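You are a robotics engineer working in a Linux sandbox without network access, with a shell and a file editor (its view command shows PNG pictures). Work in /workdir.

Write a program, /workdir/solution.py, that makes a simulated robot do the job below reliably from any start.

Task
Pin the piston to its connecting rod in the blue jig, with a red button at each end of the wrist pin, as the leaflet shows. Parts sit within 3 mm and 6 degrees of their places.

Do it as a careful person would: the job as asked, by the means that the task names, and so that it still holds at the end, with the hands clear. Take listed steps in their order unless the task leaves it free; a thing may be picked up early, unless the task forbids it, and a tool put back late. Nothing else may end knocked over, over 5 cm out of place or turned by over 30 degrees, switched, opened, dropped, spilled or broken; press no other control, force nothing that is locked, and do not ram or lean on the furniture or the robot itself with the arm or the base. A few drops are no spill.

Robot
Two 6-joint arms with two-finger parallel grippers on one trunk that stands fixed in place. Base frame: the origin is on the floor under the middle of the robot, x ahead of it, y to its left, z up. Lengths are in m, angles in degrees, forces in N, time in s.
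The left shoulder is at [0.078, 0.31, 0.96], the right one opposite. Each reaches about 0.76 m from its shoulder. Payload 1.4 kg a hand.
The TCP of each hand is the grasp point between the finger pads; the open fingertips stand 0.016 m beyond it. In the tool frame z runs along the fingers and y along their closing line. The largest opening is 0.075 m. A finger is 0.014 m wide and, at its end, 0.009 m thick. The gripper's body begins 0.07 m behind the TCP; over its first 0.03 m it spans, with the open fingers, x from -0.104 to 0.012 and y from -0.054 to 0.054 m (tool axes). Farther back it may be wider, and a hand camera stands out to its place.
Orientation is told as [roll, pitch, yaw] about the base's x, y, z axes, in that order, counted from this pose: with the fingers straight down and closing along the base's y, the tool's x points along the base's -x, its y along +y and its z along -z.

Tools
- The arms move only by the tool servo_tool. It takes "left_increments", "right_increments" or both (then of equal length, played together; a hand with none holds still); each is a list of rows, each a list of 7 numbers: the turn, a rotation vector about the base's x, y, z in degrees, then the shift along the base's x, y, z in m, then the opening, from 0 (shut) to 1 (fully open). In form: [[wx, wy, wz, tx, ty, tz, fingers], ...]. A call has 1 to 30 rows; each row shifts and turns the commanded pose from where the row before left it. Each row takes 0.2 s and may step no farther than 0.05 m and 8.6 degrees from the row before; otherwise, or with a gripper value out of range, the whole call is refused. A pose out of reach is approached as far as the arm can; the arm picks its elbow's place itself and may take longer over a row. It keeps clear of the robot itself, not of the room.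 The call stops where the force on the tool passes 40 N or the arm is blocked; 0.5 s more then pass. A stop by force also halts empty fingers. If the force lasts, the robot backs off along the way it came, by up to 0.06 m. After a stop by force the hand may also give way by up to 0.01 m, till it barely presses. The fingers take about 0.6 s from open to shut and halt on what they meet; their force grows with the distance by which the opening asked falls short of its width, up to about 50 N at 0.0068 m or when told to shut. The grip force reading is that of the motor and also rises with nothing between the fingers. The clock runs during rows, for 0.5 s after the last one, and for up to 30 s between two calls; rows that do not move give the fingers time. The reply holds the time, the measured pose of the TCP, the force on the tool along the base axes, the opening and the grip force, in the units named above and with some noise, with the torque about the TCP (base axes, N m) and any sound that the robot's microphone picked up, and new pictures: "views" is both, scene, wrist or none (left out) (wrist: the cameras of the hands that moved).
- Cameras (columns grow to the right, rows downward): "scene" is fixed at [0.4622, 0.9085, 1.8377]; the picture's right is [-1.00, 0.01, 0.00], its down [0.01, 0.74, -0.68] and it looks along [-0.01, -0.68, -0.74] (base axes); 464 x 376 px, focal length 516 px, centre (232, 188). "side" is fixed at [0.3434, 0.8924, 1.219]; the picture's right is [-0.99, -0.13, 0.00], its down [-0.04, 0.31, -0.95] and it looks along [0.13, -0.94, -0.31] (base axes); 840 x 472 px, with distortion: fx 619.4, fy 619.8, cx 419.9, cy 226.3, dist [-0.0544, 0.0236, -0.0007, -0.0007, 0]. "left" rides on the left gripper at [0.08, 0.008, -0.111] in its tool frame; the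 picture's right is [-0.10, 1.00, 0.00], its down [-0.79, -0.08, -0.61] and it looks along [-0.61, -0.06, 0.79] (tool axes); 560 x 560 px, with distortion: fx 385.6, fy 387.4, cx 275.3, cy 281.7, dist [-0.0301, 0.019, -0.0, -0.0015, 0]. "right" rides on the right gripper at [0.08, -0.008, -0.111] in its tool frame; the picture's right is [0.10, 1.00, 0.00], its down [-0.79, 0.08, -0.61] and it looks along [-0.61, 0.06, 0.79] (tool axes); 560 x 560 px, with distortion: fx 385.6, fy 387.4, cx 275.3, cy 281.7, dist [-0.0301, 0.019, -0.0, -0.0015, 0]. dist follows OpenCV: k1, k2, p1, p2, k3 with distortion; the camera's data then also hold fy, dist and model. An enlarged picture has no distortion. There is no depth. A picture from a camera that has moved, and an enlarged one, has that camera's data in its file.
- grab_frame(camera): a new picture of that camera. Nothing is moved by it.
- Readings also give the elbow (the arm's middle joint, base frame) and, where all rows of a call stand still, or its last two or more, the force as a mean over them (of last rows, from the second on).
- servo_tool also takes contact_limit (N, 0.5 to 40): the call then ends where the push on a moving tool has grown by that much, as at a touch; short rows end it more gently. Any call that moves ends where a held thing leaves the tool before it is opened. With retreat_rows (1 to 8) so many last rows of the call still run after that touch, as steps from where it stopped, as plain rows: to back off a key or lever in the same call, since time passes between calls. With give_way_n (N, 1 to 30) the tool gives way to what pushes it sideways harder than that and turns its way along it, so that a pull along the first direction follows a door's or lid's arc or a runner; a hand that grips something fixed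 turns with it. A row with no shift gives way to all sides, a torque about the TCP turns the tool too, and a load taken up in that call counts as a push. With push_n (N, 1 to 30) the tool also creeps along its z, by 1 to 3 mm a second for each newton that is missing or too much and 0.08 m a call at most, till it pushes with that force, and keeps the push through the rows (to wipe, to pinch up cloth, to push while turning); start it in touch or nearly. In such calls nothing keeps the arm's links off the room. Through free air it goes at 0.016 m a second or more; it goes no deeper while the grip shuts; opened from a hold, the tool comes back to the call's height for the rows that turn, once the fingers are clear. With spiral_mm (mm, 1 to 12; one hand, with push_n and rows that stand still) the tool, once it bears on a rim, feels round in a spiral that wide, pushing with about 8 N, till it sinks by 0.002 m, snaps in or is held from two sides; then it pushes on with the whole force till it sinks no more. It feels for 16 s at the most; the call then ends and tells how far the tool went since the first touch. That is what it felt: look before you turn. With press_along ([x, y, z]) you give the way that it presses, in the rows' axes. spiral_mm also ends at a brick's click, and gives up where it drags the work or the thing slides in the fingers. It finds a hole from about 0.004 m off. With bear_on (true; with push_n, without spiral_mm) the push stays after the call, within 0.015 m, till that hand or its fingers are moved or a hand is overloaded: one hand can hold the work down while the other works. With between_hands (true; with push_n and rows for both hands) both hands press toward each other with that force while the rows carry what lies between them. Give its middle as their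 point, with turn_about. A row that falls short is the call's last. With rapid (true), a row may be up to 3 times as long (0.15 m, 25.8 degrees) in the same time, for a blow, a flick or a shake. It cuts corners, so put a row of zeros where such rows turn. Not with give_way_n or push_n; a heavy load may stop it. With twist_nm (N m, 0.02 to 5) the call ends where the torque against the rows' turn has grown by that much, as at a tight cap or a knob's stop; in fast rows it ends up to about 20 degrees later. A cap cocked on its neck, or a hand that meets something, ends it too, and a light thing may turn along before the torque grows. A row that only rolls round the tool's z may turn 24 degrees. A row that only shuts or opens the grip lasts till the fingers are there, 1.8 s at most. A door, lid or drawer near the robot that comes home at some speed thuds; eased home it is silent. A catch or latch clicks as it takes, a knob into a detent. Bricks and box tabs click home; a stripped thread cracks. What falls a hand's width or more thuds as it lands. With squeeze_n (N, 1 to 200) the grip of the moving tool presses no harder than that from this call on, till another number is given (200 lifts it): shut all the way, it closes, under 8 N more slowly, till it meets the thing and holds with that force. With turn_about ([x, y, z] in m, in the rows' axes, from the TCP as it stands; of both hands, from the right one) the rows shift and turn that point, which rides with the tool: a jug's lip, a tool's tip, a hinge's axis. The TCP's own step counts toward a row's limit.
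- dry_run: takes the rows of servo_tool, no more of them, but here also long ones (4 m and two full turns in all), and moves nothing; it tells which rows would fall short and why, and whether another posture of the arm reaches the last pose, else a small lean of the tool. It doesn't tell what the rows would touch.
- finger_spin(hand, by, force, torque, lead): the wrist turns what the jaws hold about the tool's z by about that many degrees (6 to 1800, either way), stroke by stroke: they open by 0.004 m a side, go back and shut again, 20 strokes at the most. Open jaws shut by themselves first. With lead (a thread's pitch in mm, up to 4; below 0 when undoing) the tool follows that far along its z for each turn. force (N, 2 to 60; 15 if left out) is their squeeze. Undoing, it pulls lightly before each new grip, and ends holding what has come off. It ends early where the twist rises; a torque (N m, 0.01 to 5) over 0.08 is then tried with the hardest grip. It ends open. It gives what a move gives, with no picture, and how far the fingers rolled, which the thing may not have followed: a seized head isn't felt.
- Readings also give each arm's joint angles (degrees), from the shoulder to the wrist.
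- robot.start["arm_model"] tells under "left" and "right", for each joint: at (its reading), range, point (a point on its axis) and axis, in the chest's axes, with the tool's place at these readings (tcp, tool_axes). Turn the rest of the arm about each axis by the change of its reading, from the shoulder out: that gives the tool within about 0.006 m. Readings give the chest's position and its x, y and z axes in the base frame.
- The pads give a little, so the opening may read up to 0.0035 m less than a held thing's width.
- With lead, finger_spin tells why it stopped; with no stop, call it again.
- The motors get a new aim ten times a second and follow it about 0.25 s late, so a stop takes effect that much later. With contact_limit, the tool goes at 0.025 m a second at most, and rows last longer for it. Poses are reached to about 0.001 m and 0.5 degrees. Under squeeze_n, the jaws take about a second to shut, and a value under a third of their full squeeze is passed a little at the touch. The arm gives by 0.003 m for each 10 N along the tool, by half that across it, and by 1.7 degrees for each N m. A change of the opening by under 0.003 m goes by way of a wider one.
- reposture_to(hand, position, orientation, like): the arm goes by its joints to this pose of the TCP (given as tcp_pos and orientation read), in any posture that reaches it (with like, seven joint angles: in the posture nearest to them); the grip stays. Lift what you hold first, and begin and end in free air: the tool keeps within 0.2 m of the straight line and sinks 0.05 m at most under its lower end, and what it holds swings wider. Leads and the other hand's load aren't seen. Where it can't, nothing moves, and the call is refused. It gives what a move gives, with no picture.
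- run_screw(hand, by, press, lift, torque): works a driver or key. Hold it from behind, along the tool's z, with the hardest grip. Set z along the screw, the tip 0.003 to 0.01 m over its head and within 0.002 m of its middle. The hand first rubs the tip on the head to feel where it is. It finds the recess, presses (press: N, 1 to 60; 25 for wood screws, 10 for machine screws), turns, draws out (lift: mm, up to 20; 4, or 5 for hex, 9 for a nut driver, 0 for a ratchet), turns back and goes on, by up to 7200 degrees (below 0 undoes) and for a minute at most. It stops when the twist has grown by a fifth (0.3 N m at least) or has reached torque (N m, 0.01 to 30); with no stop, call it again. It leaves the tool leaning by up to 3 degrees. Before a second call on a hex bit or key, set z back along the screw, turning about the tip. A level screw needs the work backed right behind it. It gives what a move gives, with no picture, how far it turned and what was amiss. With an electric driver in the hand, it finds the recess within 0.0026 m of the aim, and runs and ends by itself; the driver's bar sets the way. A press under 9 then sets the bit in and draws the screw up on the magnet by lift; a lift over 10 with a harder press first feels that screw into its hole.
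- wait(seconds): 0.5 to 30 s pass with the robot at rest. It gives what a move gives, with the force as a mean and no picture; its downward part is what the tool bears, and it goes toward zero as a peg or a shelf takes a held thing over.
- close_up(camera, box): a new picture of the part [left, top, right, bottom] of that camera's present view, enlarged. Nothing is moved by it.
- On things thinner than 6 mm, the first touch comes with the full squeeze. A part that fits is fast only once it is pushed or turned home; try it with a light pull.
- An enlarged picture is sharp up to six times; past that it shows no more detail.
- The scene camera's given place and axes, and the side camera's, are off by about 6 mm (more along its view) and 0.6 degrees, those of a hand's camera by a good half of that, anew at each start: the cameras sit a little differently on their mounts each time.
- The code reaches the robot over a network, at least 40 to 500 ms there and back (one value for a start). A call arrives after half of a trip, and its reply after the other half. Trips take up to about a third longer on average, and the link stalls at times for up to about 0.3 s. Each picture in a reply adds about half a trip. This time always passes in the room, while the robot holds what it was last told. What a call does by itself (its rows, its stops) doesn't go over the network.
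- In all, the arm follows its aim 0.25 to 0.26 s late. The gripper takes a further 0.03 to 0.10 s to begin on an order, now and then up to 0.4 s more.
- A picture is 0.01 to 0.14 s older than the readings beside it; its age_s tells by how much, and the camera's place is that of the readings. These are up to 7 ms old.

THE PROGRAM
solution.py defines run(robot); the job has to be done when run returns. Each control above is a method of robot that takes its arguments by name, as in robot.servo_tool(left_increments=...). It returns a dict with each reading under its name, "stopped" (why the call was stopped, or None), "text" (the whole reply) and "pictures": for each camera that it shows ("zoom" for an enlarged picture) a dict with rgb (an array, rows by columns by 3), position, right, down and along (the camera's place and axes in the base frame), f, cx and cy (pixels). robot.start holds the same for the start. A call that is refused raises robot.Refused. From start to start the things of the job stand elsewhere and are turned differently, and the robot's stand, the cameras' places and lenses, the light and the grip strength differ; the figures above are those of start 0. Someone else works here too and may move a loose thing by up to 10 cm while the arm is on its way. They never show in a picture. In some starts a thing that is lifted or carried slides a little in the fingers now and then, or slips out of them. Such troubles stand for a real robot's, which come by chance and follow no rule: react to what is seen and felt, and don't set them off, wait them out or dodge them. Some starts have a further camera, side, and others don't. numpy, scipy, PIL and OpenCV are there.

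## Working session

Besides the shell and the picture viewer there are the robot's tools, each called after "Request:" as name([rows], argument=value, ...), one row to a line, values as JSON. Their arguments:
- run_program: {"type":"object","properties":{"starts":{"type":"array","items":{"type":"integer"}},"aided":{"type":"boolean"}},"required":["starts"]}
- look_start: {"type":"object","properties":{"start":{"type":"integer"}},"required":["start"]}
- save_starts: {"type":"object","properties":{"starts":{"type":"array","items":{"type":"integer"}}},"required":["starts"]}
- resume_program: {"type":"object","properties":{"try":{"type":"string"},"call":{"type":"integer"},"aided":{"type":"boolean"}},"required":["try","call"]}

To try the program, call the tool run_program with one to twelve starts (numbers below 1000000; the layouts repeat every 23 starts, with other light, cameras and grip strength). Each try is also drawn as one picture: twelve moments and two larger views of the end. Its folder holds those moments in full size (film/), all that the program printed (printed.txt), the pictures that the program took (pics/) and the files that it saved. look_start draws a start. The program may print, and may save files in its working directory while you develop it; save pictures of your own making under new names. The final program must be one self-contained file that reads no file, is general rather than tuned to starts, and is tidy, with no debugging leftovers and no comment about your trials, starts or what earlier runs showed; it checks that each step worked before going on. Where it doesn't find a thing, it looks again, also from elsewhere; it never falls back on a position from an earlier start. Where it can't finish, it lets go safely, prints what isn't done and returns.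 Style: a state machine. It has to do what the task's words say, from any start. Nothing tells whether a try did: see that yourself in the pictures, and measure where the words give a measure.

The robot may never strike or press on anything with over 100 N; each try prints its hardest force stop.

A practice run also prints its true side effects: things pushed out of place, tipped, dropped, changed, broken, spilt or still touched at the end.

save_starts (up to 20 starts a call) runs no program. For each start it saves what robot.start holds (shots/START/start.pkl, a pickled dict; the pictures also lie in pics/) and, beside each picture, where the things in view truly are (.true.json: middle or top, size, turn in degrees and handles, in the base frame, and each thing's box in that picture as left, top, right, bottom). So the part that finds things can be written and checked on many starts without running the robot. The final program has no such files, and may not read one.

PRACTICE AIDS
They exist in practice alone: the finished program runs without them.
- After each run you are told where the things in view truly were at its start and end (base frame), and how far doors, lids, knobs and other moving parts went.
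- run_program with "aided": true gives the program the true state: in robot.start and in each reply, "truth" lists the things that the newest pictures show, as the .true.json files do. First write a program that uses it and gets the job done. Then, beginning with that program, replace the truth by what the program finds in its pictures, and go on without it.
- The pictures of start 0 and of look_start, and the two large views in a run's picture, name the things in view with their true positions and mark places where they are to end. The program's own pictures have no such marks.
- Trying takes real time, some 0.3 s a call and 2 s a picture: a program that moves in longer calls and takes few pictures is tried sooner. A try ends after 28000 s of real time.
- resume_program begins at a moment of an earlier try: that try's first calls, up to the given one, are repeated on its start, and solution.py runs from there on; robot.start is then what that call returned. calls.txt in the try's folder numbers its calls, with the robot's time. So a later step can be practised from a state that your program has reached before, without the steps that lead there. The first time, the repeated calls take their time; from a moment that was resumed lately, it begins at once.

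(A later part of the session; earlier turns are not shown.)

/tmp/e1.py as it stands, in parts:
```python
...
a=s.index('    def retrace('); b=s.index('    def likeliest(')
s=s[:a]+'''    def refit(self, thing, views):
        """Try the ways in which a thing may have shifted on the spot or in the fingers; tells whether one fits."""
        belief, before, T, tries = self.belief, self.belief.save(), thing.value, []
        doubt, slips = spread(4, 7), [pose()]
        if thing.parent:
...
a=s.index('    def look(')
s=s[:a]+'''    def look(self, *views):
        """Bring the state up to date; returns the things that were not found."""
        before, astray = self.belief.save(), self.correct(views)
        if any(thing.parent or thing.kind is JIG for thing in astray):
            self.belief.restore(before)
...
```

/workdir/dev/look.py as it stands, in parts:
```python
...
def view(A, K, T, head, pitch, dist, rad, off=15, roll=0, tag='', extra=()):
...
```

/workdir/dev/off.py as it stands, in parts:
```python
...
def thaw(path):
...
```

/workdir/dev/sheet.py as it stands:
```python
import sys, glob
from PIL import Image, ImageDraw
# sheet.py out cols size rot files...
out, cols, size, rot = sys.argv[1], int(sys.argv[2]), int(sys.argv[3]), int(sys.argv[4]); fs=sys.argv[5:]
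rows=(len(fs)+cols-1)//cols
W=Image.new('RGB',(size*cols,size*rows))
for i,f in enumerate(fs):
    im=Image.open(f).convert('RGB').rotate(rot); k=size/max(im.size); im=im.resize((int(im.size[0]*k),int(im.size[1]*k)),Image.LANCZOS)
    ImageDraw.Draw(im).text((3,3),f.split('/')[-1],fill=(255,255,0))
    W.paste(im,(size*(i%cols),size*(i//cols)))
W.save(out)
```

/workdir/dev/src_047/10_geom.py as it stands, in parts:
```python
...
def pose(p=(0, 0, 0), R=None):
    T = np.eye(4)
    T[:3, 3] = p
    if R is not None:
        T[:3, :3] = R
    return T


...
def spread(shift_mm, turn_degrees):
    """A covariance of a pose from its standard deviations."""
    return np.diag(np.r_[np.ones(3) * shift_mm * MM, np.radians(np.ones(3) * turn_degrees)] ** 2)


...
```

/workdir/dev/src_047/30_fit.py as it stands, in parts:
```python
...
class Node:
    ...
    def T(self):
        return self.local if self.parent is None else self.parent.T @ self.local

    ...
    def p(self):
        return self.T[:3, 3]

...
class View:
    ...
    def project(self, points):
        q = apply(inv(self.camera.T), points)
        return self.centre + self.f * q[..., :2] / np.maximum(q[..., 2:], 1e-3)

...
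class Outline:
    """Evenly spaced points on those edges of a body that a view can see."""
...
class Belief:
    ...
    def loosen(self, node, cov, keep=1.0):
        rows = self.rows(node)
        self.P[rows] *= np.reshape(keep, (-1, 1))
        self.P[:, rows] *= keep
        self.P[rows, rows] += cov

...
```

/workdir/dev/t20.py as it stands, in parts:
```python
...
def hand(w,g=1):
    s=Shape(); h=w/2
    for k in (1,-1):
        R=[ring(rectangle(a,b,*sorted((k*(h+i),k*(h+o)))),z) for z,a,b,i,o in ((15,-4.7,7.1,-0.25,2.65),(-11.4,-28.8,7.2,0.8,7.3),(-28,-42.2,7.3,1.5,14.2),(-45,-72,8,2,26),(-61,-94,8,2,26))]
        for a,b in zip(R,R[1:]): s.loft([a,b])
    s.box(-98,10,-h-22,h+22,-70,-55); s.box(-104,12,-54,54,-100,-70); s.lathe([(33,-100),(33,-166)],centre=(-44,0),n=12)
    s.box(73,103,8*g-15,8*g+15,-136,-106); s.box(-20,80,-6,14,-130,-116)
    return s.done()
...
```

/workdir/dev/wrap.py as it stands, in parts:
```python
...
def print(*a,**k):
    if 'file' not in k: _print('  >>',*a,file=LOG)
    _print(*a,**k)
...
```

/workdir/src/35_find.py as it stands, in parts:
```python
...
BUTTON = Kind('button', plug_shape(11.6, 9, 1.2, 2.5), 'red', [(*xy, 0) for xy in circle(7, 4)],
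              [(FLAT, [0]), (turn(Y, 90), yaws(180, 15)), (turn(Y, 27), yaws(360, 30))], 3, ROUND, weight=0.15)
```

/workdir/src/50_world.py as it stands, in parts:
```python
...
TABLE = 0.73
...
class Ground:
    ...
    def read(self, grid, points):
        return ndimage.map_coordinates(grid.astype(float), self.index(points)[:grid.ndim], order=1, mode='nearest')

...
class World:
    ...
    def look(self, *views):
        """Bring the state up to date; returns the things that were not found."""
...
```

View /workdir/runs/051_start281/film.png

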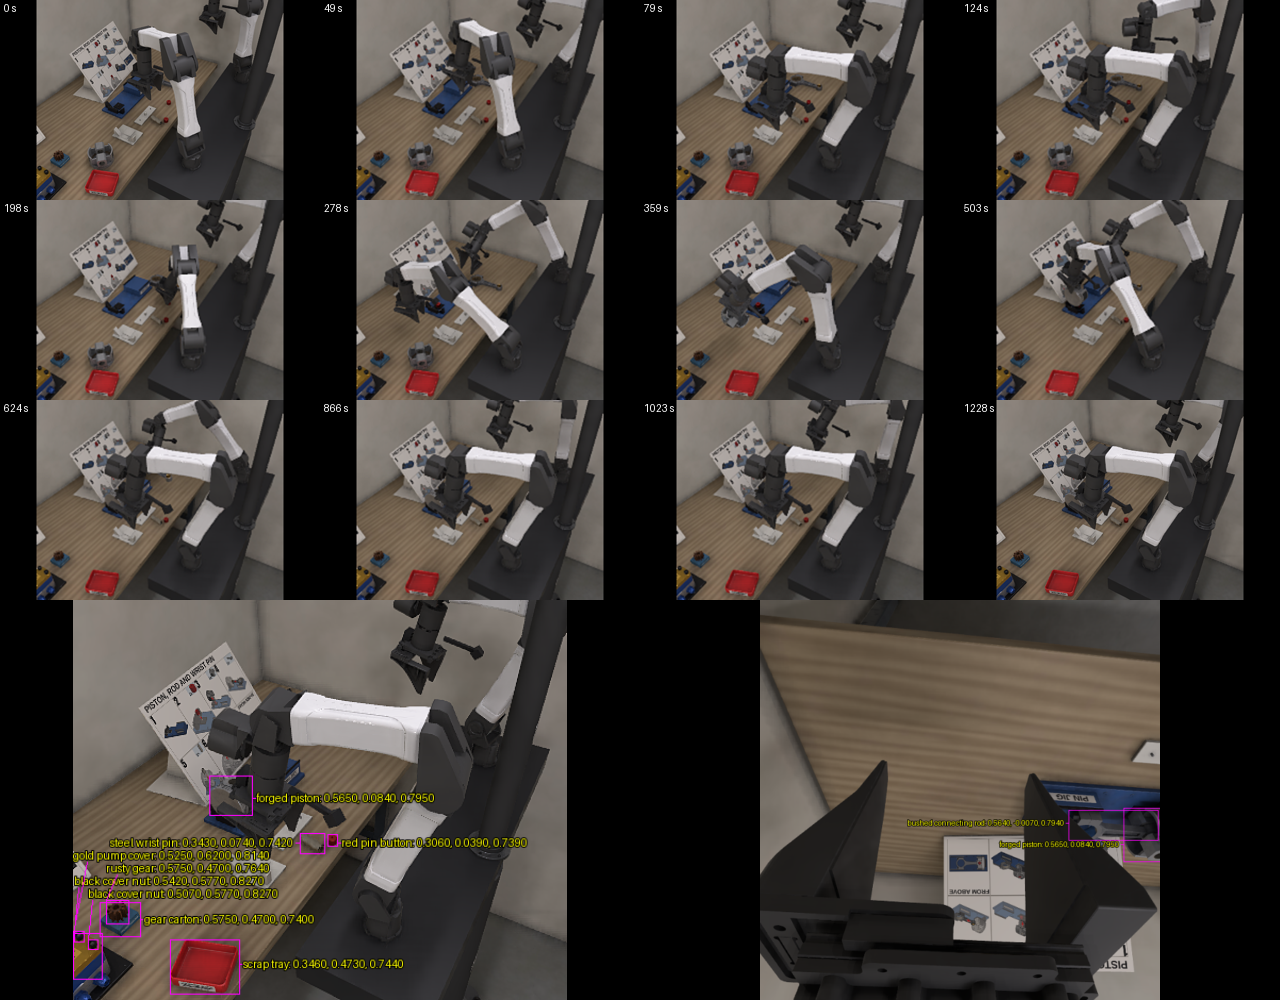

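```bash
cd /workdir; d=runs/051_start281; python3 dev/sheet.py pics/a.png 3 560 0 $d/v223_0.jpg $d/v225_0.jpg $d/v227_0.jpg $d/v268_2s.jpg $d/v268_3s.jpg $d/v268_8s.jpg; cat src/30_fit.py
```

```text
# ---------------------------------------------------------------- pictures

class Node:
    """A pose told in its parent's frame, and the shape that rides on it."""

    def __init__(self, value, shape=None, parent=None):
        self.value, self.shape, self.parent, self.owner = value, shape, parent, self

    @property
    def local(self):
        return self.owner.value

    def under(self, parent):
        """A node with another parent that goes on sharing this one's value."""
        twin = copy.copy(self)
        twin.parent = parent
        return twin

    @property
    def T(self):
        return self.local if self.parent is None else self.parent.T @ self.local

    @property
    def p(self):
        return self.T[:3, 3]

    def chain(self):
        return [self] + ([] if self.parent is None else self.parent.chain())

    def step(self, change):
        self.value = moved(self.value, change)

    def towards(self, value):
        return gap(self.value, value)

    def slopes(self, points, directions):
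        """How far points that ride on this node go along the directions for each part of a step."""
        axes = np.eye(3) if self.parent is None else self.parent.T[:3, :3]
        return np.hstack([directions @ axes, np.cross(points - self.p, directions) @ axes])

    def frozen(self):
        return Node(self.T, self.shape)

    def distance(self, points):
        return self.shape.distance(apply(inv(self.T), points))

    def hides(self, points, eye, skin=None):
        back = inv(self.T)
        return self.shape.hides(apply(back, points), apply(back, eye), self.shape.skin if skin is None else skin)


def ramp(x, zero, one):
    return np.clip((x - zero) / (one - zero), 0, 1)


def remembered(method):
    def recall(self, key):
        if (method, key) not in self.memory:
            self.memory[method, key] = method(self, key).astype(np.float16)
        return self.memory[method, key]
    return recall


class View:
    """An undistorted picture, the node of the camera that took it, and the arms that stood in its way."""

    def __init__(self, picture, camera, screens=(), tint=None, zone=(np.zeros(3), np.inf)):
        self.camera, self.screens, self.rgb = camera, list(screens), np.ascontiguousarray(picture['rgb'])
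        self.zone = zone  # the ball within which edges are matched
        if tint is not None:
            self.tint = tint
        self.f, self.centre = picture['f'], np.array([picture['cx'], picture['cy']]) - 0.5
        if 'dist' in picture:
            K = np.array([[self.f, 0, self.centre[0]], [0, picture['fy'], self.centre[1]], [0, 0, 1]])
            square = K.copy()
            square[1, 1] = self.f
            self.rgb = cv2.undistort(self.rgb, K, np.array(picture['dist'], float), None, square)
        self.size = np.array(self.rgb.shape[1::-1])
        self.memory, self.unexplained = {}, np.ones(self.rgb.shape[:2], np.float32)

    def without(self, bodies):
        """The same view with the edges of known bodies muted."""
        twin = copy.copy(self)
        twin.memory, twin.unexplained = {}, self.unexplained.copy()
        for body in bodies:
            outline = Outline(self, body, bodies, 1000)
            for pixel in np.rint(outline.pixels).astype(int).tolist():
                cv2.circle(twin.unexplained, pixel, round(4 * outline.grain), 0, -1)
        return twin

    def project(self, points):
        q = apply(inv(self.camera.T), points)
        return self.centre + self.f * q[..., :2] / np.maximum(q[..., 2:], 1e-3)

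    def slopes(self, points, directions):
        """How the points' pixels move along directions of the picture as the points move."""
        C = self.camera.T
        q = apply(inv(C), points)
        depth = np.maximum(q[:, 2:], 1e-3)
        return np.c_[directions, -(directions * q[:, :2] / depth).sum(1)] * self.f / depth @ C[:3, :3].T

    def inside(self, pixels, margin=3):
        return ((pixels >= margin) & (pixels <= self.size - 1 - margin)).all(-1)

    def sees(self, points, screens=()):
        seen = self.inside(self.project(points))
        for screen in (*self.screens, *screens):
            if seen.any():
                seen[seen] = ~screen.hides(points[seen], self.camera.p)
        return seen

    def smooth(self, scale, rows=slice(None), columns=slice(None)):
        return cv2.GaussianBlur(self.rgb[rows, columns].astype(np.float32), (0, 0), 0.6 * scale)

    def sample(self, image, pixels):
        cells = np.clip(np.rint(pixels), 0, self.size - 1).astype(int)
        return image[cells[..., 1], cells[..., 0]].astype(np.float32)

    def tint(self):
        """The camera's colour cast, read from the grey gripper at the foot of a hand's picture."""
        w, h = self.size
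        patch = np.log(self.smooth(2)[-h // 7:, w // 3:2 * w // 3] + 8)
        return np.median(-np.diff(patch).reshape(-1, 2), axis=0)

    @remembered
    def colour(self, name):
        """For each pixel, how well it has the named colour."""
        light = np.log(self.smooth(2) + 8)
        a, b = np.moveaxis(-np.diff(light) - self.tint, 2, 0)
        if name == 'red':
            return ramp(a - np.maximum(b, 0), 0.15, 0.35)
        if name == 'blue':
            return ramp(a + b, -0.15, -0.3)
        if name == 'grey':
            return ramp(a + b, 0.29, 0.21) * ramp(a + b, -0.3, -0.15) * ramp(abs(a), 0.22, 0.13)
        if name == 'wood':
            return ramp(np.hypot(a - 0.125, b - 0.2), 0.11, 0.07)
        bright = ramp(light[..., 1] - np.median(light[..., 1]), -0.8, -0.5)
        return bright * ramp(a + b, -0.25, -0.1) * ramp(a, 0.3, 0.22) * ramp(b, 0.5, 0.38)

    @remembered
    def edges(self, level):
        """For each of eight directions, how near each cell of level x level pixels is to an edge across it."""
        small = cv2.resize(self.smooth(max(level, 1.5)), None, fx=1 / level, fy=1 / level, interpolation=cv2.INTER_AREA)
        gx, gy = (colour_step(cv2.Sobel(small, -1, *d) / 4, 2 * small) for d in ((1, 0), (0, 1)))
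        xx, xy, yy = (gx * gx).sum(2), (gx * gy).sum(2), (gy * gy).sum(2)
        power, facing = xx + yy, np.arctan2(2 * xy, xx - yy)
        strength = power / (power + (0.05 * level ** 0.5) ** 2) * cv2.resize(self.unexplained, power.shape[::-1], interpolation=cv2.INTER_AREA)
        maps = []
        for k in range(8):
            m = (strength * np.maximum(np.cos(facing - k * np.pi / 4), 0) ** 1.5).astype(np.float32)
            maps.append(cv2.GaussianBlur(m, (0, 0), 0.7) - 0.8 * cv2.GaussianBlur(m, (0, 0), 5))
        return np.array(maps) / 0.5

    def evidence(self, level, pixels, normals):
        maps = self.edges(level)
        k = np.rint(np.arctan2(normals[..., 1], normals[..., 0]) * 8 / np.pi).astype(np.int32) % 8
        u, v = (np.clip((pixels[..., i] + 0.5) / level, 0, maps.shape[2 - i] - 1).astype(np.int32) for i in (0, 1))
        return maps.ravel()[(k * maps.shape[1] + v) * maps.shape[2] + u].astype(np.float32)


def colour_step(difference, total):
    """A change of colour relative to the brightness, with a change of hue counting more than one of shade."""
    step = difference / (total + 50) * 2
    grey = step.mean(-1, keepdims=True)
    return np.concatenate([grey, 1.15 * (step - grey)], -1)


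class Outline:
    """Evenly spaced points on those edges of a body that a view can see."""

    def __init__(self, view, body, screens=(), most=300):
        self.view, self.body = view, body
        S, T, eye = body.shape, body.T, view.camera.p
        chosen = S.facing(apply(inv(T), eye))
        ends = view.project(apply(T, np.stack([S.a[chosen], S.b[chosen]])))
        length = np.minimum(np.linalg.norm(ends[1] - ends[0], axis=1), 1500) + 1e-9
        total = np.cumsum(length)
        spacing = max(3, total[-1] / (6 * most))
        marks = np.arange(spacing / 2, total[-1], spacing)
        k = np.searchsorted(total, marks)
        edge, part = chosen[k], 1 - (total[k] - marks) / length[k]
        local = S.a[edge] + part[:, None] * (S.b - S.a)[edge]
        world = apply(T, local)
        keep = np.flatnonzero(view.inside(view.project(world)) & (np.linalg.norm(world - view.zone[0], axis=1) < view.zone[1]))
        share = len(keep) / max(len(world), 1)
        keep = keep[::1 + len(keep) // (2 * most)]
        keep = keep[~body.hides(world[keep], eye, 0.15 * MM)]
        exposed = len(keep)
        for screen in (*view.screens, *screens):
            if screen is not body:
                keep = keep[~screen.hides(world[keep], eye)]
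        self.share = share * len(keep) / max(exposed, 1)
        self.edge, self.part, self.local = edge[keep], part[keep], local[keep]
        self.pixels = view.project(world[keep])
        self.normal = unit((ends[1] - ends[0])[k[keep]])[:, ::-1] * [1, -1]
        self.grain = max(1.0, 0.4 * MM * view.f / np.linalg.norm(apply(T, S.middle) - eye))

    def __len__(self):
        return len(self.local)

    @property
    def points(self):
        return apply(self.body.T, self.local)

    def search(self, reach):
        """Find the picture's strongest edges within reach (pixels) across each point."""
        scale = 1 if reach <= 6 else 2 if reach <= 18 else 4
        n = int(np.ceil(reach / scale)) + 2
        offsets = np.arange(-n, n + 1) * float(scale)
        line = self.pixels[:, None] + offsets[:, None] * self.normal[:, None]
        along = scale * self.normal[:, None, ::-1] * [1, -1]
        low, high = np.maximum(self.pixels.min(0) - reach - 6 * scale, 0).astype(int), (self.pixels.max(0) + reach + 7 * scale).astype(int)
        patch = self.view.smooth(scale, slice(low[1], high[1]), slice(low[0], high[0]))
        colour = sum(cv2.remap(patch, (line - low + k * along).astype(np.float32), None, cv2.INTER_LINEAR,
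                               borderMode=cv2.BORDER_REPLICATE) for k in (-1.5, 0, 1.5)) / 3
        g = np.linalg.norm(colour_step(colour[:, 2:] - colour[:, :-2], colour[:, 2:] + colour[:, :-2]), axis=2)
        left, mid, right = g[:, :-2], g[:, 1:-1], g[:, 2:]
        peak = np.where((mid > left) & (mid >= right) & (mid > 0.025), mid, 0)
        best = np.argsort(-peak, 1)[:, :5]
        shift = 0.5 * (left - right) / np.minimum(left - 2 * mid + right, -1e-9)
        strength = np.take_along_axis(peak, best, 1)
        self.found = np.take_along_axis(offsets[2:-2] + scale * np.clip(shift, -0.5, 0.5), best, 1)
        self.strength = strength ** 2 / (strength ** 2 + 0.07 ** 2) * np.sqrt(strength / (strength[:, :1] + 1e-9))

    def misfit(self, width):
        """Each point's distance from the edge found for it, and its weight."""
        miss = self.found - ((self.view.project(self.points) - self.pixels) * self.normal).sum(1)[:, None]
        odds = self.strength * np.exp(-0.5 * (miss / width) ** 2)
        total = odds.sum(1)
        return (odds * miss).sum(1) / (total + 1e-9), total / (total + 0.15)

    def agreement(self):
        """The share of the points that lie on an edge of the picture."""
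        return float(self.misfit(0.9 * self.grain)[1].mean())


def agreement(outlines, doubt=0.0):
    shares = np.array([o.share for o in outlines])
    return float(shares @ [o.agreement() for o in outlines] / (shares.sum() + doubt)) if outlines else 0.0


# ---------------------------------------------------------------- what is known

class Belief:
    """A set of nodes with their joint covariance, corrected by laying shapes on the edges of pictures."""

    def __init__(self):
        self.nodes, self.P = [], np.zeros((0, 0))
        self.random = np.random.default_rng(0)

    def rows(self, node):
        i = self.nodes.index(node)
        return slice(6 * i, 6 * i + 6)

    def reset(self, node, cov):
        if node not in self.nodes:
            self.nodes.append(node)
            self.P = np.pad(self.P, (0, 6))
        self.loosen(node, cov, keep=0)

    def loosen(self, node, cov, keep=1.0):
        rows = self.rows(node)
        self.P[rows] *= np.reshape(keep, (-1, 1))
        self.P[:, rows] *= keep
        self.P[rows, rows] += cov

    def drop(self, node):
        if node in self.nodes:
            self.P = np.delete(np.delete(self.P, self.rows(node), 0), self.rows(node), 1)
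            self.nodes.remove(node)

    def save(self):
        return [node.value for node in self.nodes], self.P.copy()

    def extended(self, saved):
        """A saved state together with the nodes that have been added since."""
        values, P = self.save()
        P[:len(saved[1]), :len(saved[1])] = saved[1]
        return saved[0] + values[len(saved[0]):], P

    def restore(self, saved):
        self.P = saved[1].copy()
        for node, value in zip(self.nodes, saved[0]):
            node.value = value

    def slopes(self, body, observer, points, directions):
        """How far points of a body go along the directions, as seen from the observer, with each unknown."""
        J = np.zeros((len(points), len(self.P)))
        for sign, start in ((1, body), (-1, observer)):
            for node in start.chain():
                if node.owner in self.nodes:
                    J[:, self.rows(node.owner)] += sign * node.slopes(points, directions)
        return J

    def pixel_slopes(self, outline, directions):
        points = outline.points
        return self.slopes(outline.body, outline.view.camera, points, outline.view.slopes(points, directions))

    def shift(self, change):
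        for node, step in zip(self.nodes, change.reshape(-1, 6)):
            node.step(step)

    def seed(self, outlines):
        """Try many states within the uncertainty and go to the one whose outlines meet most edges."""
        root = np.linalg.cholesky(self.P)
        thin = [slice(None, None, 1 + len(o) // 90) for o in outlines]
        moves = [np.stack([self.pixel_slopes(o, np.tile(d, (len(o), 1)))[t] @ root for d in np.eye(2)], 1)
                 for o, t in zip(outlines, thin)]
        stacked = np.concatenate(moves).reshape(-1, len(root))
        powers, modes = np.linalg.eigh(stacked.T @ stacked / (len(stacked) / 2))
        sizes, modes = np.sqrt(np.maximum(powers[::-1][:8], 1e-12)), modes.T[::-1][:8]
        if sizes[0] < 1.5 * min(o.grain for o in outlines):
            return
        guesses, width = np.zeros((1, len(modes))), np.full(len(modes), 1.2)
        for count in (4000, 2000, 1000):
            level = int(np.clip(np.ceil((width * sizes).max() / 5), 2, 6))
            trials = guesses[self.random.integers(len(guesses), size=count)] + self.random.normal(0, width, (count, len(modes)))
            score = -0.003 * (trials ** 2).sum(1)
            for o, t, move in zip(outlines, thin, moves):
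                pixels = o.pixels[t] + np.einsum('kn,pcn->kpc', trials, move @ modes.T, optimize=True)
                score += o.view.evidence(level, pixels, o.normal[t]).mean(1) / len(outlines)
            guesses, width = trials[np.argsort(-score)[:12]], np.minimum(0.5 * width, 0.8 * level / sizes)
        self.shift(root @ modes.T @ guesses[0])

    def align(self, body, observer, T):
        """Go to the likeliest state in which the observer has the body at T."""
        corners = np.repeat(0.1 * np.eye(3), 3, 0)
        for _ in range(4):
            J = self.slopes(body, observer, apply(body.T, corners), np.tile(np.eye(3), (3, 1)))
            miss = (apply(observer.T @ T, corners[::3]) - apply(body.T, corners[::3])).ravel()
            self.shift(self.P @ J.T @ np.linalg.solve(J @ self.P @ J.T + (0.5 * MM) ** 2 * np.eye(9), miss))

    def fit(self, views, bodies, screens=(), reaches=(9, 5, 3), prior=None):
        """Correct the state till the bodies' edges lie on those of the views; returns their outlines.

        With prior, a saved state, the present one is only the place to start from."""
        def outlines(most):
            return [o for o in (Outline(view, body, screens, most) for view in views for body in bodies) if len(o) >= 8]

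        means, P = prior or self.save()
        H = info = np.linalg.inv(P)
        seen = [] if prior else outlines(150)
        if seen:
            self.seed(seen)
        for reach in reaches:
            seen = outlines(300 if reach == reaches[-1] else 150)
            for o in seen:
                o.search(reach * o.grain)
            slopes = [self.pixel_slopes(o, o.normal) for o in seen]
            for width in np.maximum(reach * np.array([0.45, 0.35, 0.27, 0.2]), 0.8):
                H, g = info.copy(), info @ np.concatenate([n.towards(m) for n, m in zip(self.nodes, means)])
                for o, J in zip(seen, slopes):
                    miss, weight = o.misfit(width * o.grain)
                    weight = weight / (o.grain ** 2 * (0.3 + 0.5 * width ** 2) * max(1, len(o) / 60))
                    H += J.T @ (J * weight[:, None])
                    g += J.T @ (weight * miss)
                self.shift(np.linalg.solve(H, g))
        self.P = np.linalg.inv(H)
        self.P = (self.P + self.P.T) / 2
        return seen
```

View /workdir/pics/a.png

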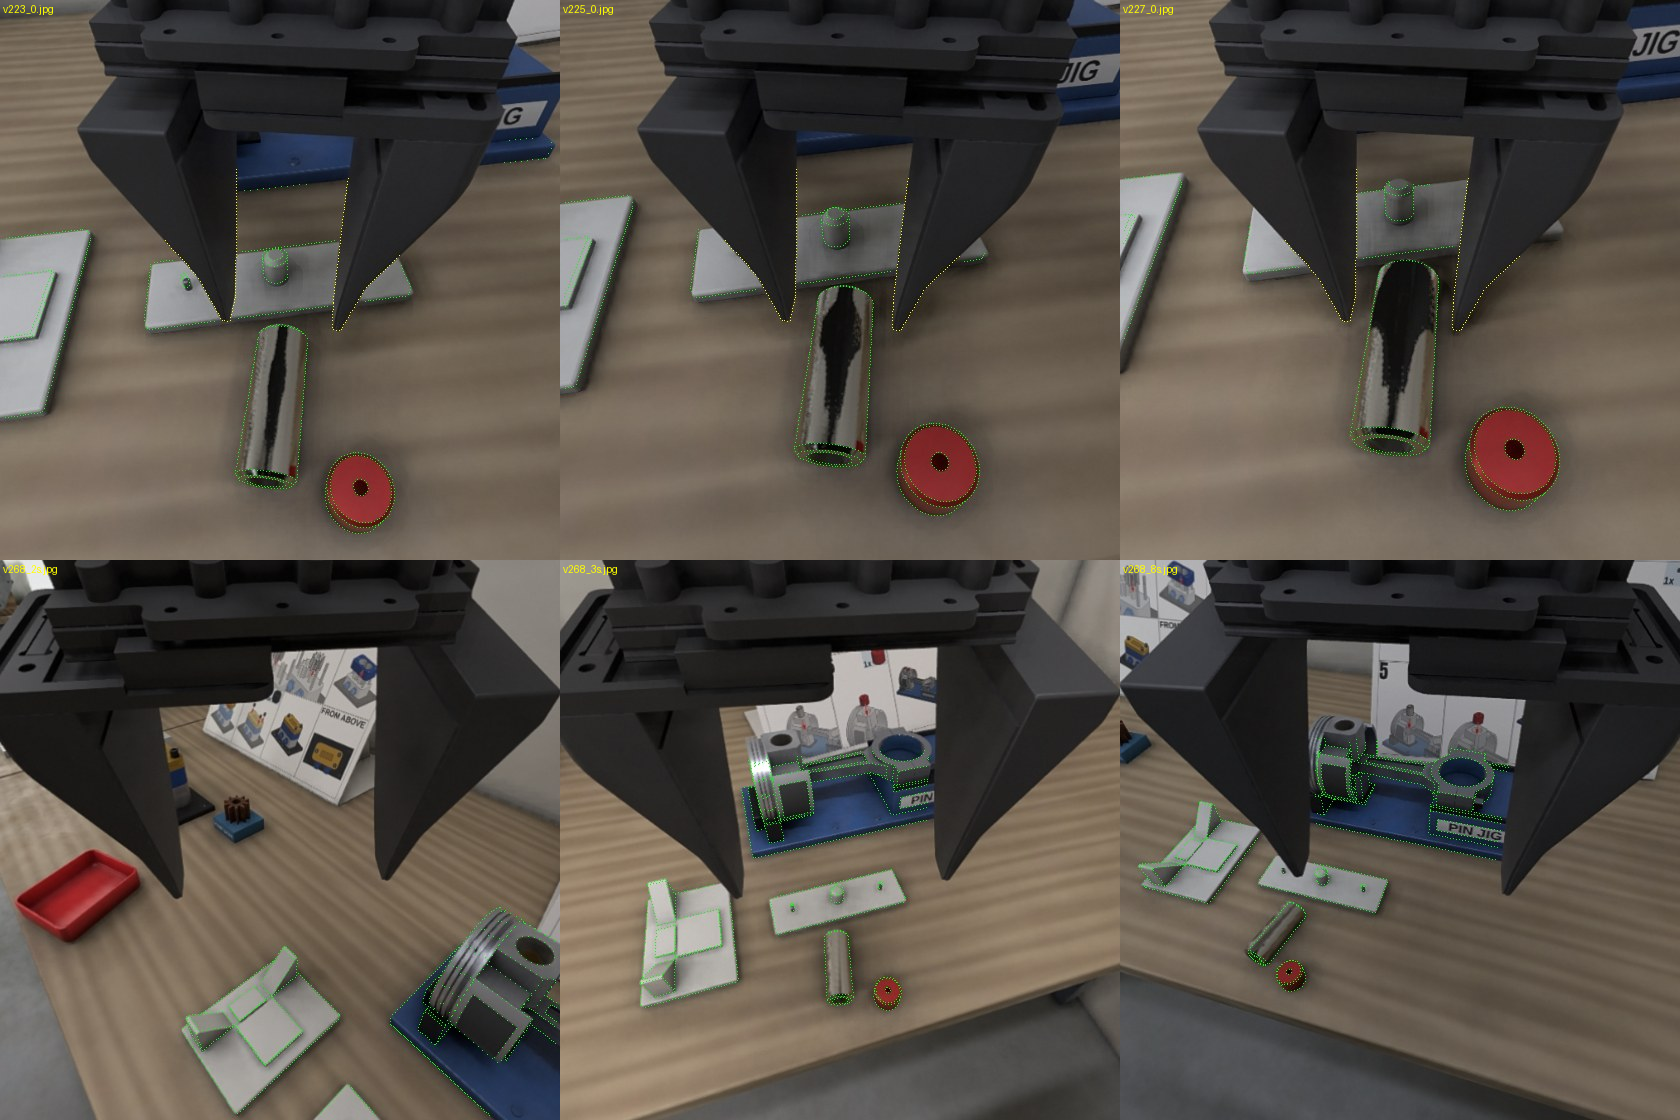

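```bash
cd /workdir; grep -H -E "stock" runs/0[345]*/log.txt | python3 -c "
import sys,re
for l in sys.stdin:
    f=l.split(':')[0]
    m=re.findall(r'(pin|button) \[([^\]]*)\] up(\d+)',l)
    lying=[x for x in m if x[0]=='pin' and 60<int(x[2])<120]
    if lying: print(f, [(a,b.split(),c) for a,b,c in m])
" | cut -c1-250
```

```text
runs/036_start143/log.txt [('button', ['300.', '40.', '736.4'], '4'), ('button', ['353.4', '-82.', '736.5'], '3'), ('pin', ['339.3', '67.7', '735.5'], '91')]
runs/036_start143/log.txt [('button', ['296.1', '39.7', '737.1'], '4'), ('button', ['552.8', '81.2', '753.8'], '4'), ('pin', ['335.2', '67.6', '736.1'], '90')]
runs/038_start189/log.txt [('button', ['353.5', '-81.2', '736.5'], '3'), ('button', ['300.', '40.9', '736.5'], '3'), ('pin', ['339.8', '67.6', '734.4'], '91')]
runs/044_start212/log.txt [('button', ['353.4', '-81.3', '736.5'], '3'), ('button', ['299.8', '40.8', '736.8'], '1'), ('pin', ['339.5', '67.4', '734.7'], '90')]
runs/046_start239/log.txt [('button', ['514.', '-84.3', '737.5'], '2'), ('button', ['618.2', '25.4', '754.1'], '0'), ('pin', ['373.', '-123.', '734.8'], '90')]
runs/046_start250/log.txt [('button', ['595.5', '173.9', '753.7'], '0'), ('button', ['411.3', '256.2', '741.4'], '31'), ('pin', ['464.', '127.', '748.'], '89')]
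runs/046_start250/log.txt [('button', ['595.4', '173.3', '753.7'], '0'), ('button', ['411.2', '256.4', '741.9'], '31'), ('pin', ['470.6', '36.2', '735.9'], '94')]
runs/047_start235/log.txt [('button', ['355.1', '-81.2', '736.6'], '3'), ('button', ['301.8', '40.8', '736.5'], '4'), ('pin', ['341.2', '68.2', '734.8'], '90')]
runs/047_start235/log.txt [('button', ['298.1', '40.', '736.9'], '4'), ('pin', ['337.5', '67.6', '735.3'], '91'), ('button', ['307.7', '-162.8', '736.3'], '3')]
runs/050_start258/log.txt [('button', ['354.1', '-80.2', '736.3'], '2'), ('button', ['300.4', '41.8', '736.8'], '2'), ('pin', ['339.9', '68.2', '735.'], '91')]
runs/051_start261/log.txt [('button', ['518.5', '72.3', '754.3'], '1'), ('button', ['402.7', '0.7', '741.4'], '24'), ('pin', ['625.1', '120.9', '745.2'], '83')]
runs/051_start261/log.txt [('button', ['518.3', '72.3', '754.3'], '1'), ('button', ['402.5', '0.8', '741.5'], '24'), ('pin', ['624.6', '120.4', '745.4'], '82')]
runs/051_start261/log.txt [('button', ['518.', '72.3', '754.3'], '1'), ('button', ['402.2', '0.8', '741.5'], '24'), ('pin', ['624.2', '120.5', '745.4'], '82')]
runs/051_start266/log.txt [('button', ['514.1', '21.', '753.1'], '0'), ('button', ['428.5', '-98.9', '738.1'], '7'), ('pin', ['418.8', '-65.', '738.2'], '93')]
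runs/051_start278/log.txt [('button', ['614.3', '31.9', '753.5'], '1'), ('button', ['449.5', '-73.4', '740.8'], '26'), ('pin', ['447.1', '318.7', '737.7'], '85')]
runs/051_start281/log.txt [('button', ['354.2', '-81.6', '736.6'], '2'), ('button', ['301.', '40.6', '736.8'], '3'), ('pin', ['340.7', '66.8', '734.6'], '89')]
runs/051_start281/log.txt [('button', ['557.2', '78.', '753.9'], '1'), ('button', ['300.2', '39.', '736.7'], '2'), ('pin', ['337.5', '74.', '734.'], '91')]
runs/051_start281/log.txt [('button', ['557.', '78.1', '753.9'], '1'), ('button', ['299.9', '38.9', '737.'], '2'), ('pin', ['337.3', '74.3', '734.5'], '91')]
runs/051_start281/log.txt [('button', ['556.7', '78.1', '753.9'], '1'), ('button', ['299.6', '38.9', '737.1'], '2'), ('pin', ['337.', '74.3', '734.4'], '91')]
```

```bash
cd /workdir; cat src/45_arm.py; cat src/40_kin.py
```

```text
# ---------------------------------------------------------------- an arm

PLAY = np.radians([0.18, 0.95, 0.49, 0.5, 0.36, 0.28])  # how far the aim has to lead a joint to overcome its friction
SHAKE = np.outer(np.linspace(2.3, 0.85, 12) * (-1) ** np.arange(12), PLAY * [1, 1, -1, -1, 1, 1])  # dies away in the middle of that play
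LEVERS = np.array([0.55, 0.55, 0.55, 0.4, 0.35, 0.33])  # roughly how far the hand goes for each radian
STIFFNESS = np.array([80, 80, 80, 10, 10, 10.0])  # N m per radian
SLACK = spread(1.3, 0.2)
FULL_OPENING = 75.0
DOWN = np.diag([-1.0, 1, -1])  # the tool's axes with the fingers straight down


def tool(p, course, lean):
    """A hand's pose: fingers down, then leaned (below 0: pointing ahead) and turned to a course."""
    return pose(p, turn(Z, course) @ turn(Y, lean) @ DOWN)


def camera_pose(picture):
    return pose(picture['position'], square_up(np.c_[picture['right'], picture['down'], picture['along']]))


def string(a, b, radius, count):
    return np.c_[np.linspace(a, b, count), np.full(count, radius)]


@functools.lru_cache(maxsize=32)
def hand_balls(width):
    """Points and balls on the gripper, its camera and the wrist, in the tool frame."""
    h, balls = width / 2, []
    for z in (16, 11, 5.7, -1, -9, -18, -27, -36, -46, -54, -61):
        back, inner, outer = (np.interp(z, (-61, -46, 5.7, 16), row) for row in ((-98, -94, -33, -9), (2, 2, 0.5, 0), (26, 26, 9, 9)))
        balls += [(x, g * (h + y), z, 0) for g in (1, -1) for y in (inner, outer) for x in np.linspace(back, 6.5, 3 + int(-back / 16))]
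    balls += [(x, y, -62, 7) for x in np.linspace(-92, 4, 7) for y in np.linspace(-h - 16, h + 16, 5)]
    balls += [(x, y, -85, 16) for x in np.linspace(-90, -2, 5) for y in (-40, 0, 40)]
    return np.vstack([balls, string((20, 0, -118), (70, 0, -118), 7, 5), string((88, -8, -118), (88, 8, -118), 16, 2),
                      string((-44, 0, -120), (-44, 0, -185), 34, 3)]) * MM


class Arm:
    """One arm: where its hand truly is, and how to move it despite its soft, sticky joints."""

    def __init__(self, robot, belief, side):
        self.robot, self.belief, self.side, self.chain = robot, belief, side, Chain(robot.start, side)
        self.base = Node(pose())
        self.joints = Joints(self.chain, self.base)
        self.hand = Node(pose(), None, self.joints)
        self.camera = Node(pose(), None, self.hand)
        belief.reset(self.base, spread(2.5, 0.2))
        belief.reset(self.joints, np.diag(np.radians([0.7, 1.2, 1.8, 2, 1.8, 2]) ** 2))
        belief.reset(self.hand, SLACK)
        belief.reset(self.camera, spread(3, 0.45))
        self.held, self.bearing, self.tint, self.mount, self.samples = None, False, None, pose(), 0
        self.read(robot.start)
        self.read_picture(robot.start['pictures'][side])
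        self.camera.value = self.mount
        self.aim, self.bias, self.opening = self.q, np.zeros(6), FULL_OPENING

    @property
    def q(self):
        return self.joints.q

    @property
    def touching(self):
        return abs(self.force[2] + (self.held.kind.weight if self.bearing else 0)) > 2.8 or np.linalg.norm(self.force[:2]) > 12

    def read(self, reply):
        self.width, self.force = reply[self.side + '_width'] / MM, np.array(reply[self.side + '_contact_force'])
        self.leaning = any(self.side in line and 'leant' in line for line in reply.get('text', '').splitlines())
        self.hand.shape = hand_shape(round(2 * self.width) / 2)
        self.fresh, self.free = True, False
        R = Rotation.from_euler('xyz', reply[self.side + '_orientation'], degrees=True).as_matrix()
        self.arrive(self.chain.inverse(pose(reply[self.side + '_tcp_pos'], R @ DOWN))[0])

    def read_picture(self, picture):
        """The camera's place in a picture tells the joints' positions with less noise than the readings do."""
        camera = camera_pose(picture)
        if self.fresh:
            self.fresh, self.samples = False, self.samples + 1
            self.mount = moved(self.mount, gap(self.mount, inv(self.chain.forward(self.q)[0]) @ camera) / self.samples)
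        q = self.chain.inverse(camera @ inv(self.mount))[0]
        self.learn(self.q - q)
        self.arrive(q)

    def learn(self, miss):
        """Let the aim lead the joints by more where they have stayed short of it in free air."""
        if self.free:
            excess = self.bias + 0.8 * miss
            self.bias = np.clip(excess, -0.008, 0.008)
            self.aim = self.aim - (excess - self.bias)

    def arrive(self, q):
        """The farther the joints have gone, the less is known of how the arm and its load hang."""
        keep, self.joints.q = np.exp(-abs(q - self.q).sum() / 0.5), q
        self.hand.value = moved(pose(), keep * gap(pose(), self.hand.value))
        load = 1 + self.held.kind.weight / 2 if self.held else 1
        self.belief.loosen(self.hand, (1 - keep ** 2) * load * SLACK + spread(0.15, 0.025), keep)
        self.belief.loosen(self.joints, (1 - keep ** 2) * np.radians(0.06) ** 2 * np.eye(6))
        self.belief.loosen(self.camera, spread(0.03, 0.005))
        if self.held:
            self.belief.loosen(self.held, (1 - keep ** 2) * hinged(spread([2, 0.1, 2], [0.4, 2, 0.4]), self.held.value[:3, 3]))

    def solve(self, T):
        """The joint readings that put the hand at T, and their margin (degrees)."""
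        return self.chain.inverse(inv(self.base.T) @ T @ inv(self.hand.value), self.joints.value)

    def pose_at(self, q):
        return self.base.T @ self.chain.forward(q + self.joints.value)[0] @ self.hand.value

    def link_balls(self, q):
        shoulder, elbow, wrist, hand = apply(self.base.T, self.chain.forward(q + self.joints.value)[1])[1:5]
        return np.vstack([string(hand, wrist, 0.042, 3), string(wrist, elbow, 0.045, 6), string(elbow, shoulder, 0.05, 5)[:-1]])

    def balls(self, q, width=None):
        balls = hand_balls(round(self.width if width is None else width))
        return np.vstack([np.c_[apply(self.pose_at(q), balls[:, :3]), balls[:, 3]], self.link_balls(q)])

    def give(self, q, force, point):
        """How far the aim has to lead the joints to exert a force at a point of the tool frame."""
        T, points, axes = self.chain.forward(q + self.joints.value)
        return np.cross(axes, apply(T, point) - points) @ force / STIFFNESS

    def sag(self, q, lead):
        """How far the hand hangs from an aim that leads the joints by so much."""
        return np.linalg.norm(self.pose_at(q + lead)[:3, 3] - self.pose_at(q)[:3, 3])

    def lead(self, q):
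        """The lead at which the joints would rest at q without friction."""
        if not self.bearing:
            return self.bias
        return self.bias + self.give(q, self.held.kind.weight * Z, apply(self.held.value, self.held.kind.balance))

    def ease(self, q):
        """The part of a heavy load's lead that is left to the joints' friction at rest, as a long lead is taken for a blocked arm."""
        lead = self.lead(q) - self.bias
        return 0.7 * ramp(self.sag(q, lead), 0.04, 0.05) * np.clip(lead / 3, -PLAY, PLAY)

    def drive(self, aims, opening=None):
        self.opening = self.opening if opening is None else opening
        aims = np.clip(aims, *(self.chain.limits + np.radians([1, -1])).T)
        poses, rows = [self.chain.forward(q)[0] for q in (self.aim, *aims)], []
        for step in map(gap, poses, poses[1:]):
            parts = 1 + int(max(np.linalg.norm(step[:3]) / 0.048, np.linalg.norm(step[3:]) / 0.145))
            rows += [[*np.degrees(step[3:] / parts).tolist(), *(step[:3] / parts).tolist(), float(self.opening / FULL_OPENING)]] * parts
        for last in range(len(rows) % 30 or 30, len(rows) + 1, 30):
            reply = self.robot.servo_tool(**{self.side + '_increments': rows[max(last - 30, 0):last]}, give_way_n=30)
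            self.read(reply)
            if reply['stopped'] or 'out of reach' in reply['text']:
                self.read(self.robot.wait(seconds=1))
                self.aim = self.q + (self.bias if reply['stopped'] and self.touching else self.lead(self.q))
                raise Setback(f"the {self.side} arm was stopped: {reply['stopped'] or 'out of reach'}")
        self.aim = aims[-1]

    def follow(self, stations, pace=30.0, opening=None, force=None, point=(0, 0, 0)):
        """Go smoothly through joint positions at up to pace mm a row, and shake off the joints' friction at the end.

        With a force the hand is expected to touch something, and presses on it at a point of the tool frame."""
        stations = np.array([self.q, *stations])
        marks = np.r_[0, np.cumsum(np.linalg.norm(np.diff(stations, axis=0) * LEVERS, axis=1) + 1e-9)]
        part = np.linspace(0, 1, 3 + int(1.5 * marks[-1] / (pace * MM)))
        path = np.stack([np.interp(marks[-1] * part ** 2 * (3 - 2 * part), marks, joint) for joint in stations.T], 1)
        push = 0 if force is None else self.give(path[-1], np.asarray(force, float), point)
        way, aims = np.zeros(6), []
        for last, q in zip(path, path[1:]):
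            way = np.clip(way + (q - last) / np.radians(0.3), -1, 1)
            aims.append(q + self.lead(q) + way * PLAY)
        rest = path[-1] + self.lead(path[-1]) + push
        self.drive([*aims, *(rest + SHAKE), rest, rest - self.ease(path[-1])], opening)
        miss = path[-1] - self.q
        if self.leaning or force is None and self.touching and np.linalg.norm(miss * LEVERS) > 0.025:
            self.drive(aims[len(aims) // 2:][::-1])
            raise Setback(f'the {self.side} arm has met something')
        self.free = force is None and not self.touching
        self.learn(miss)

    def nudge(self, T, force=None, point=(0, 0, 0)):
        """A short, exact move of the hand to T."""
        q, margin = self.solve(T)
        if margin < 0:
            raise Setback(f'the {self.side} arm cannot reach its aim')
        self.follow([q], 8, force=force, point=point)

    def press(self, force, point=(0, 0, 0)):
        """Exert a force from where the hand stands."""
        self.follow([self.q], force=force, point=point)

    def set_fingers(self, width):
        """Work the fingers while the arm stays as it is."""
        self.drive([self.q + self.lead(self.q) - self.ease(self.q) + 0.03 * (-1) ** k * PLAY for k in range(8)], width)


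# ---------------------------------------------------------------- kinematics

class Chain:
    """The six live joints of an arm: a turret, three parallel hinges and two crossed wrist axes."""

    def __init__(self, start, side):
        model = start['arm_model'][side]
        limits = np.radians(model['range'])
        self.live = np.flatnonzero(limits[:, 1] > limits[:, 0])
        self.limits = limits[self.live]
        chest = pose(start['chest position'], np.array(start['chest axes']).T)
        self.points = apply(chest, np.array(model['point'])[self.live])
        self.axes = unit(np.array(model['axis'])[self.live] @ chest[:3, :3].T)
        self.tool = chest @ pose(model['tcp'], square_up(np.array(model['tool_axes']).T))
        self.tool, self.points, self.axes = self.forward(-np.radians(model['at'])[self.live])
        self.axes = np.round(self.axes)
        self.points[1:, 1] = self.points[0, 1]
        self.points[4:] = self.points[5]
        self.wrist = apply(inv(self.tool), self.points[5])

    def forward(self, q):
        """The tool's pose and each joint's point and axis."""
        T, points, axes = np.eye(4), [], []
        for point, axis, a in zip(self.points, self.axes, q):
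            points.append(apply(T, point))
            axes.append(T[:3, :3] @ axis)
            R = cv2.Rodrigues(axis * a)[0]
            T = T @ pose(point - R @ point, R)
        return T @ self.tool, np.array(points), np.array(axes)

    def inverse(self, T, offsets=0.0):
        """Joint readings for one or many poses, and their margin: degrees from a limit, or steps of 2.2 mm from full stretch."""
        wrist = T[..., :3, :3] @ self.wrist + T[..., :3, 3]
        out = wrist - self.points[0]
        yaw = np.arctan2(out[..., 1], out[..., 0])
        back = Rotation.from_rotvec(-np.multiply.outer(yaw.ravel(), Z)).as_matrix().reshape(*yaw.shape, 3, 3)
        R, roll = back @ T[..., :3, :3] @ self.tool[:3, :3].T, self.axes[5]
        sign = np.cross(roll, self.axes[4])[2]
        v, u = sign * R @ roll, sign * roll @ R
        pitch = np.arctan2(-v[..., 0], -v[..., 2]) % (2 * np.pi)
        flat = (self.points - self.points[0]) @ [1j, 0, 1]
        upper, fore, hand = np.diff(flat[1:5])
        span = out[..., 2] + 1j * np.hypot(out[..., 0], out[..., 1]) - hand * np.exp(1j * pitch) - flat[1]
        bend = np.arccos(np.clip((abs(span) ** 2 - abs(upper) ** 2 - abs(fore) ** 2) / abs(2 * upper * fore), -1, 1))
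        elbow = bend + np.angle(upper / fore)
        shoulder = np.angle(span / (upper + fore * np.exp(1j * elbow)))
        q = np.stack([yaw * self.axes[0, 2], shoulder, elbow, pitch - shoulder - elbow, np.arccos(np.clip(sign * v @ roll, -1, 1)),
                      np.arctan2(-u @ np.cross(roll, Z), u[..., 2])], -1) - offsets
        room = np.minimum(q - self.limits[:, 0], self.limits[:, 1] - q).min(-1)
        room = np.degrees(np.minimum(room, np.pi / 2 - abs(q[..., 4] - np.pi / 2) - 0.25))
        return q, np.minimum(room, (abs(upper) + abs(fore) - abs(span) - 3 * MM) / (2.2 * MM))


class Joints(Node):
    """The tool's pose by the joint readings q and their unknown offsets."""

    def __init__(self, arm, parent):
        super().__init__(np.zeros(6), None, parent)
        self.q, self.forward = np.zeros(6), functools.lru_cache(maxsize=32)(arm.forward)

    @property
    def state(self):
        return self.forward(tuple(self.q + self.owner.value))

    @property
    def local(self):
        return self.state[0]

    def step(self, change):
        self.value = self.value + change

    def towards(self, value):
        return value - self.value

    def slopes(self, points, directions):
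        base = self.parent.T
        places, axes = apply(base, self.state[1]), self.state[2] @ base[:3, :3].T
        return np.cross(points, directions) @ axes.T - directions @ np.cross(axes, places).T
```

```bash
cd /workdir; export OMP_NUM_THREADS=1; cat > dev/m1.py <<'E'
exec(open('/workdir/dev/off.py').read())
np.set_printoptions(precision=1,suppress=True,linewidth=200)
def overlay(view,things):
    im=view.rgb.copy()
    for b in things:
        o=Outline(view,b,things,500)
        for u in np.rint(o.pixels).astype(int): im[u[1],u[0]]=(0,255,0)
    return im
ims=[]
for n in (223,225,227):
    for fix in (0,1):
        job,views=thaw(f'/workdir/runs/051_start281/lk_{n}.pkl'); W=job.world; p=job.part
        b0=p.p*1e3
        if fix:
            p.value=pose([*p.p[:2],TABLE+0.0117-0.001],p.T[:3,:3]); W.belief.loosen(p,spread([3,3,0.2],1),keep=(1,1,0,1,1,1))
        W.look(*views)
        print(n,fix,b0,p.p*1e3,p.quality,[ (t.kind.name,t.p*1e3) for t in W.things if t.kind is BUTTON and not t.fitted],'hand',job.arm.hand.p*1e3)
        c=views[0].project(p.p).astype(int)
        im=overlay(views[0],W.things)[max(c[1]-120,0):max(c[1]-120,0)+240,c[0]-90:c[0]+90]
        ims.append(cv2.resize(im,None,fx=3,fy=3,interpolation=cv2.INTER_CUBIC)[::-1,::-1,::-1])
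cv2.imwrite('pics/a.png',np.vstack([np.hstack(ims[0::2]),np.hstack(ims[1::2])]))
E
timeout 300 python3 dev/m1.py
```

```text
223 0 [340.5  64.7 735.4] [339.8  64.7 735.6] 0.7159880883944479 [('button', array([300.6,  39. , 737.1]))] hand [357.1  57.6 790.4]
223 1 [340.5  64.7 735.4] [338.5  65.  740.5] 0.7092971006086607 [('button', array([300.6,  38.8, 737.4]))] hand [357.2  57.8 792.6]
225 0 [339.8  64.7 735.6] [339.7  64.6 736.1] 0.7495052533839078 [('button', array([300.4,  39.1, 736.9]))] hand [356.3  59.8 764.5]
225 1 [339.8  64.7 735.6] [338.2  64.8 740.4] 0.7109631339710154 [('button', array([300.4,  39.1, 737.1]))] hand [356.3  59.9 765.3]
227 0 [339.7  64.6 736.1] [339.8  64.3 736.7] 0.7667209070146628 [('button', array([300.4,  39.1, 736.8]))] hand [357.8  60.6 748.4]
227 1 [339.7  64.6 736.1] [338.4  64.5 740.4] 0.7071840196094201 [('button', array([300.3,  39.1, 737.1]))] hand [357.7  60.7 749.1]
```

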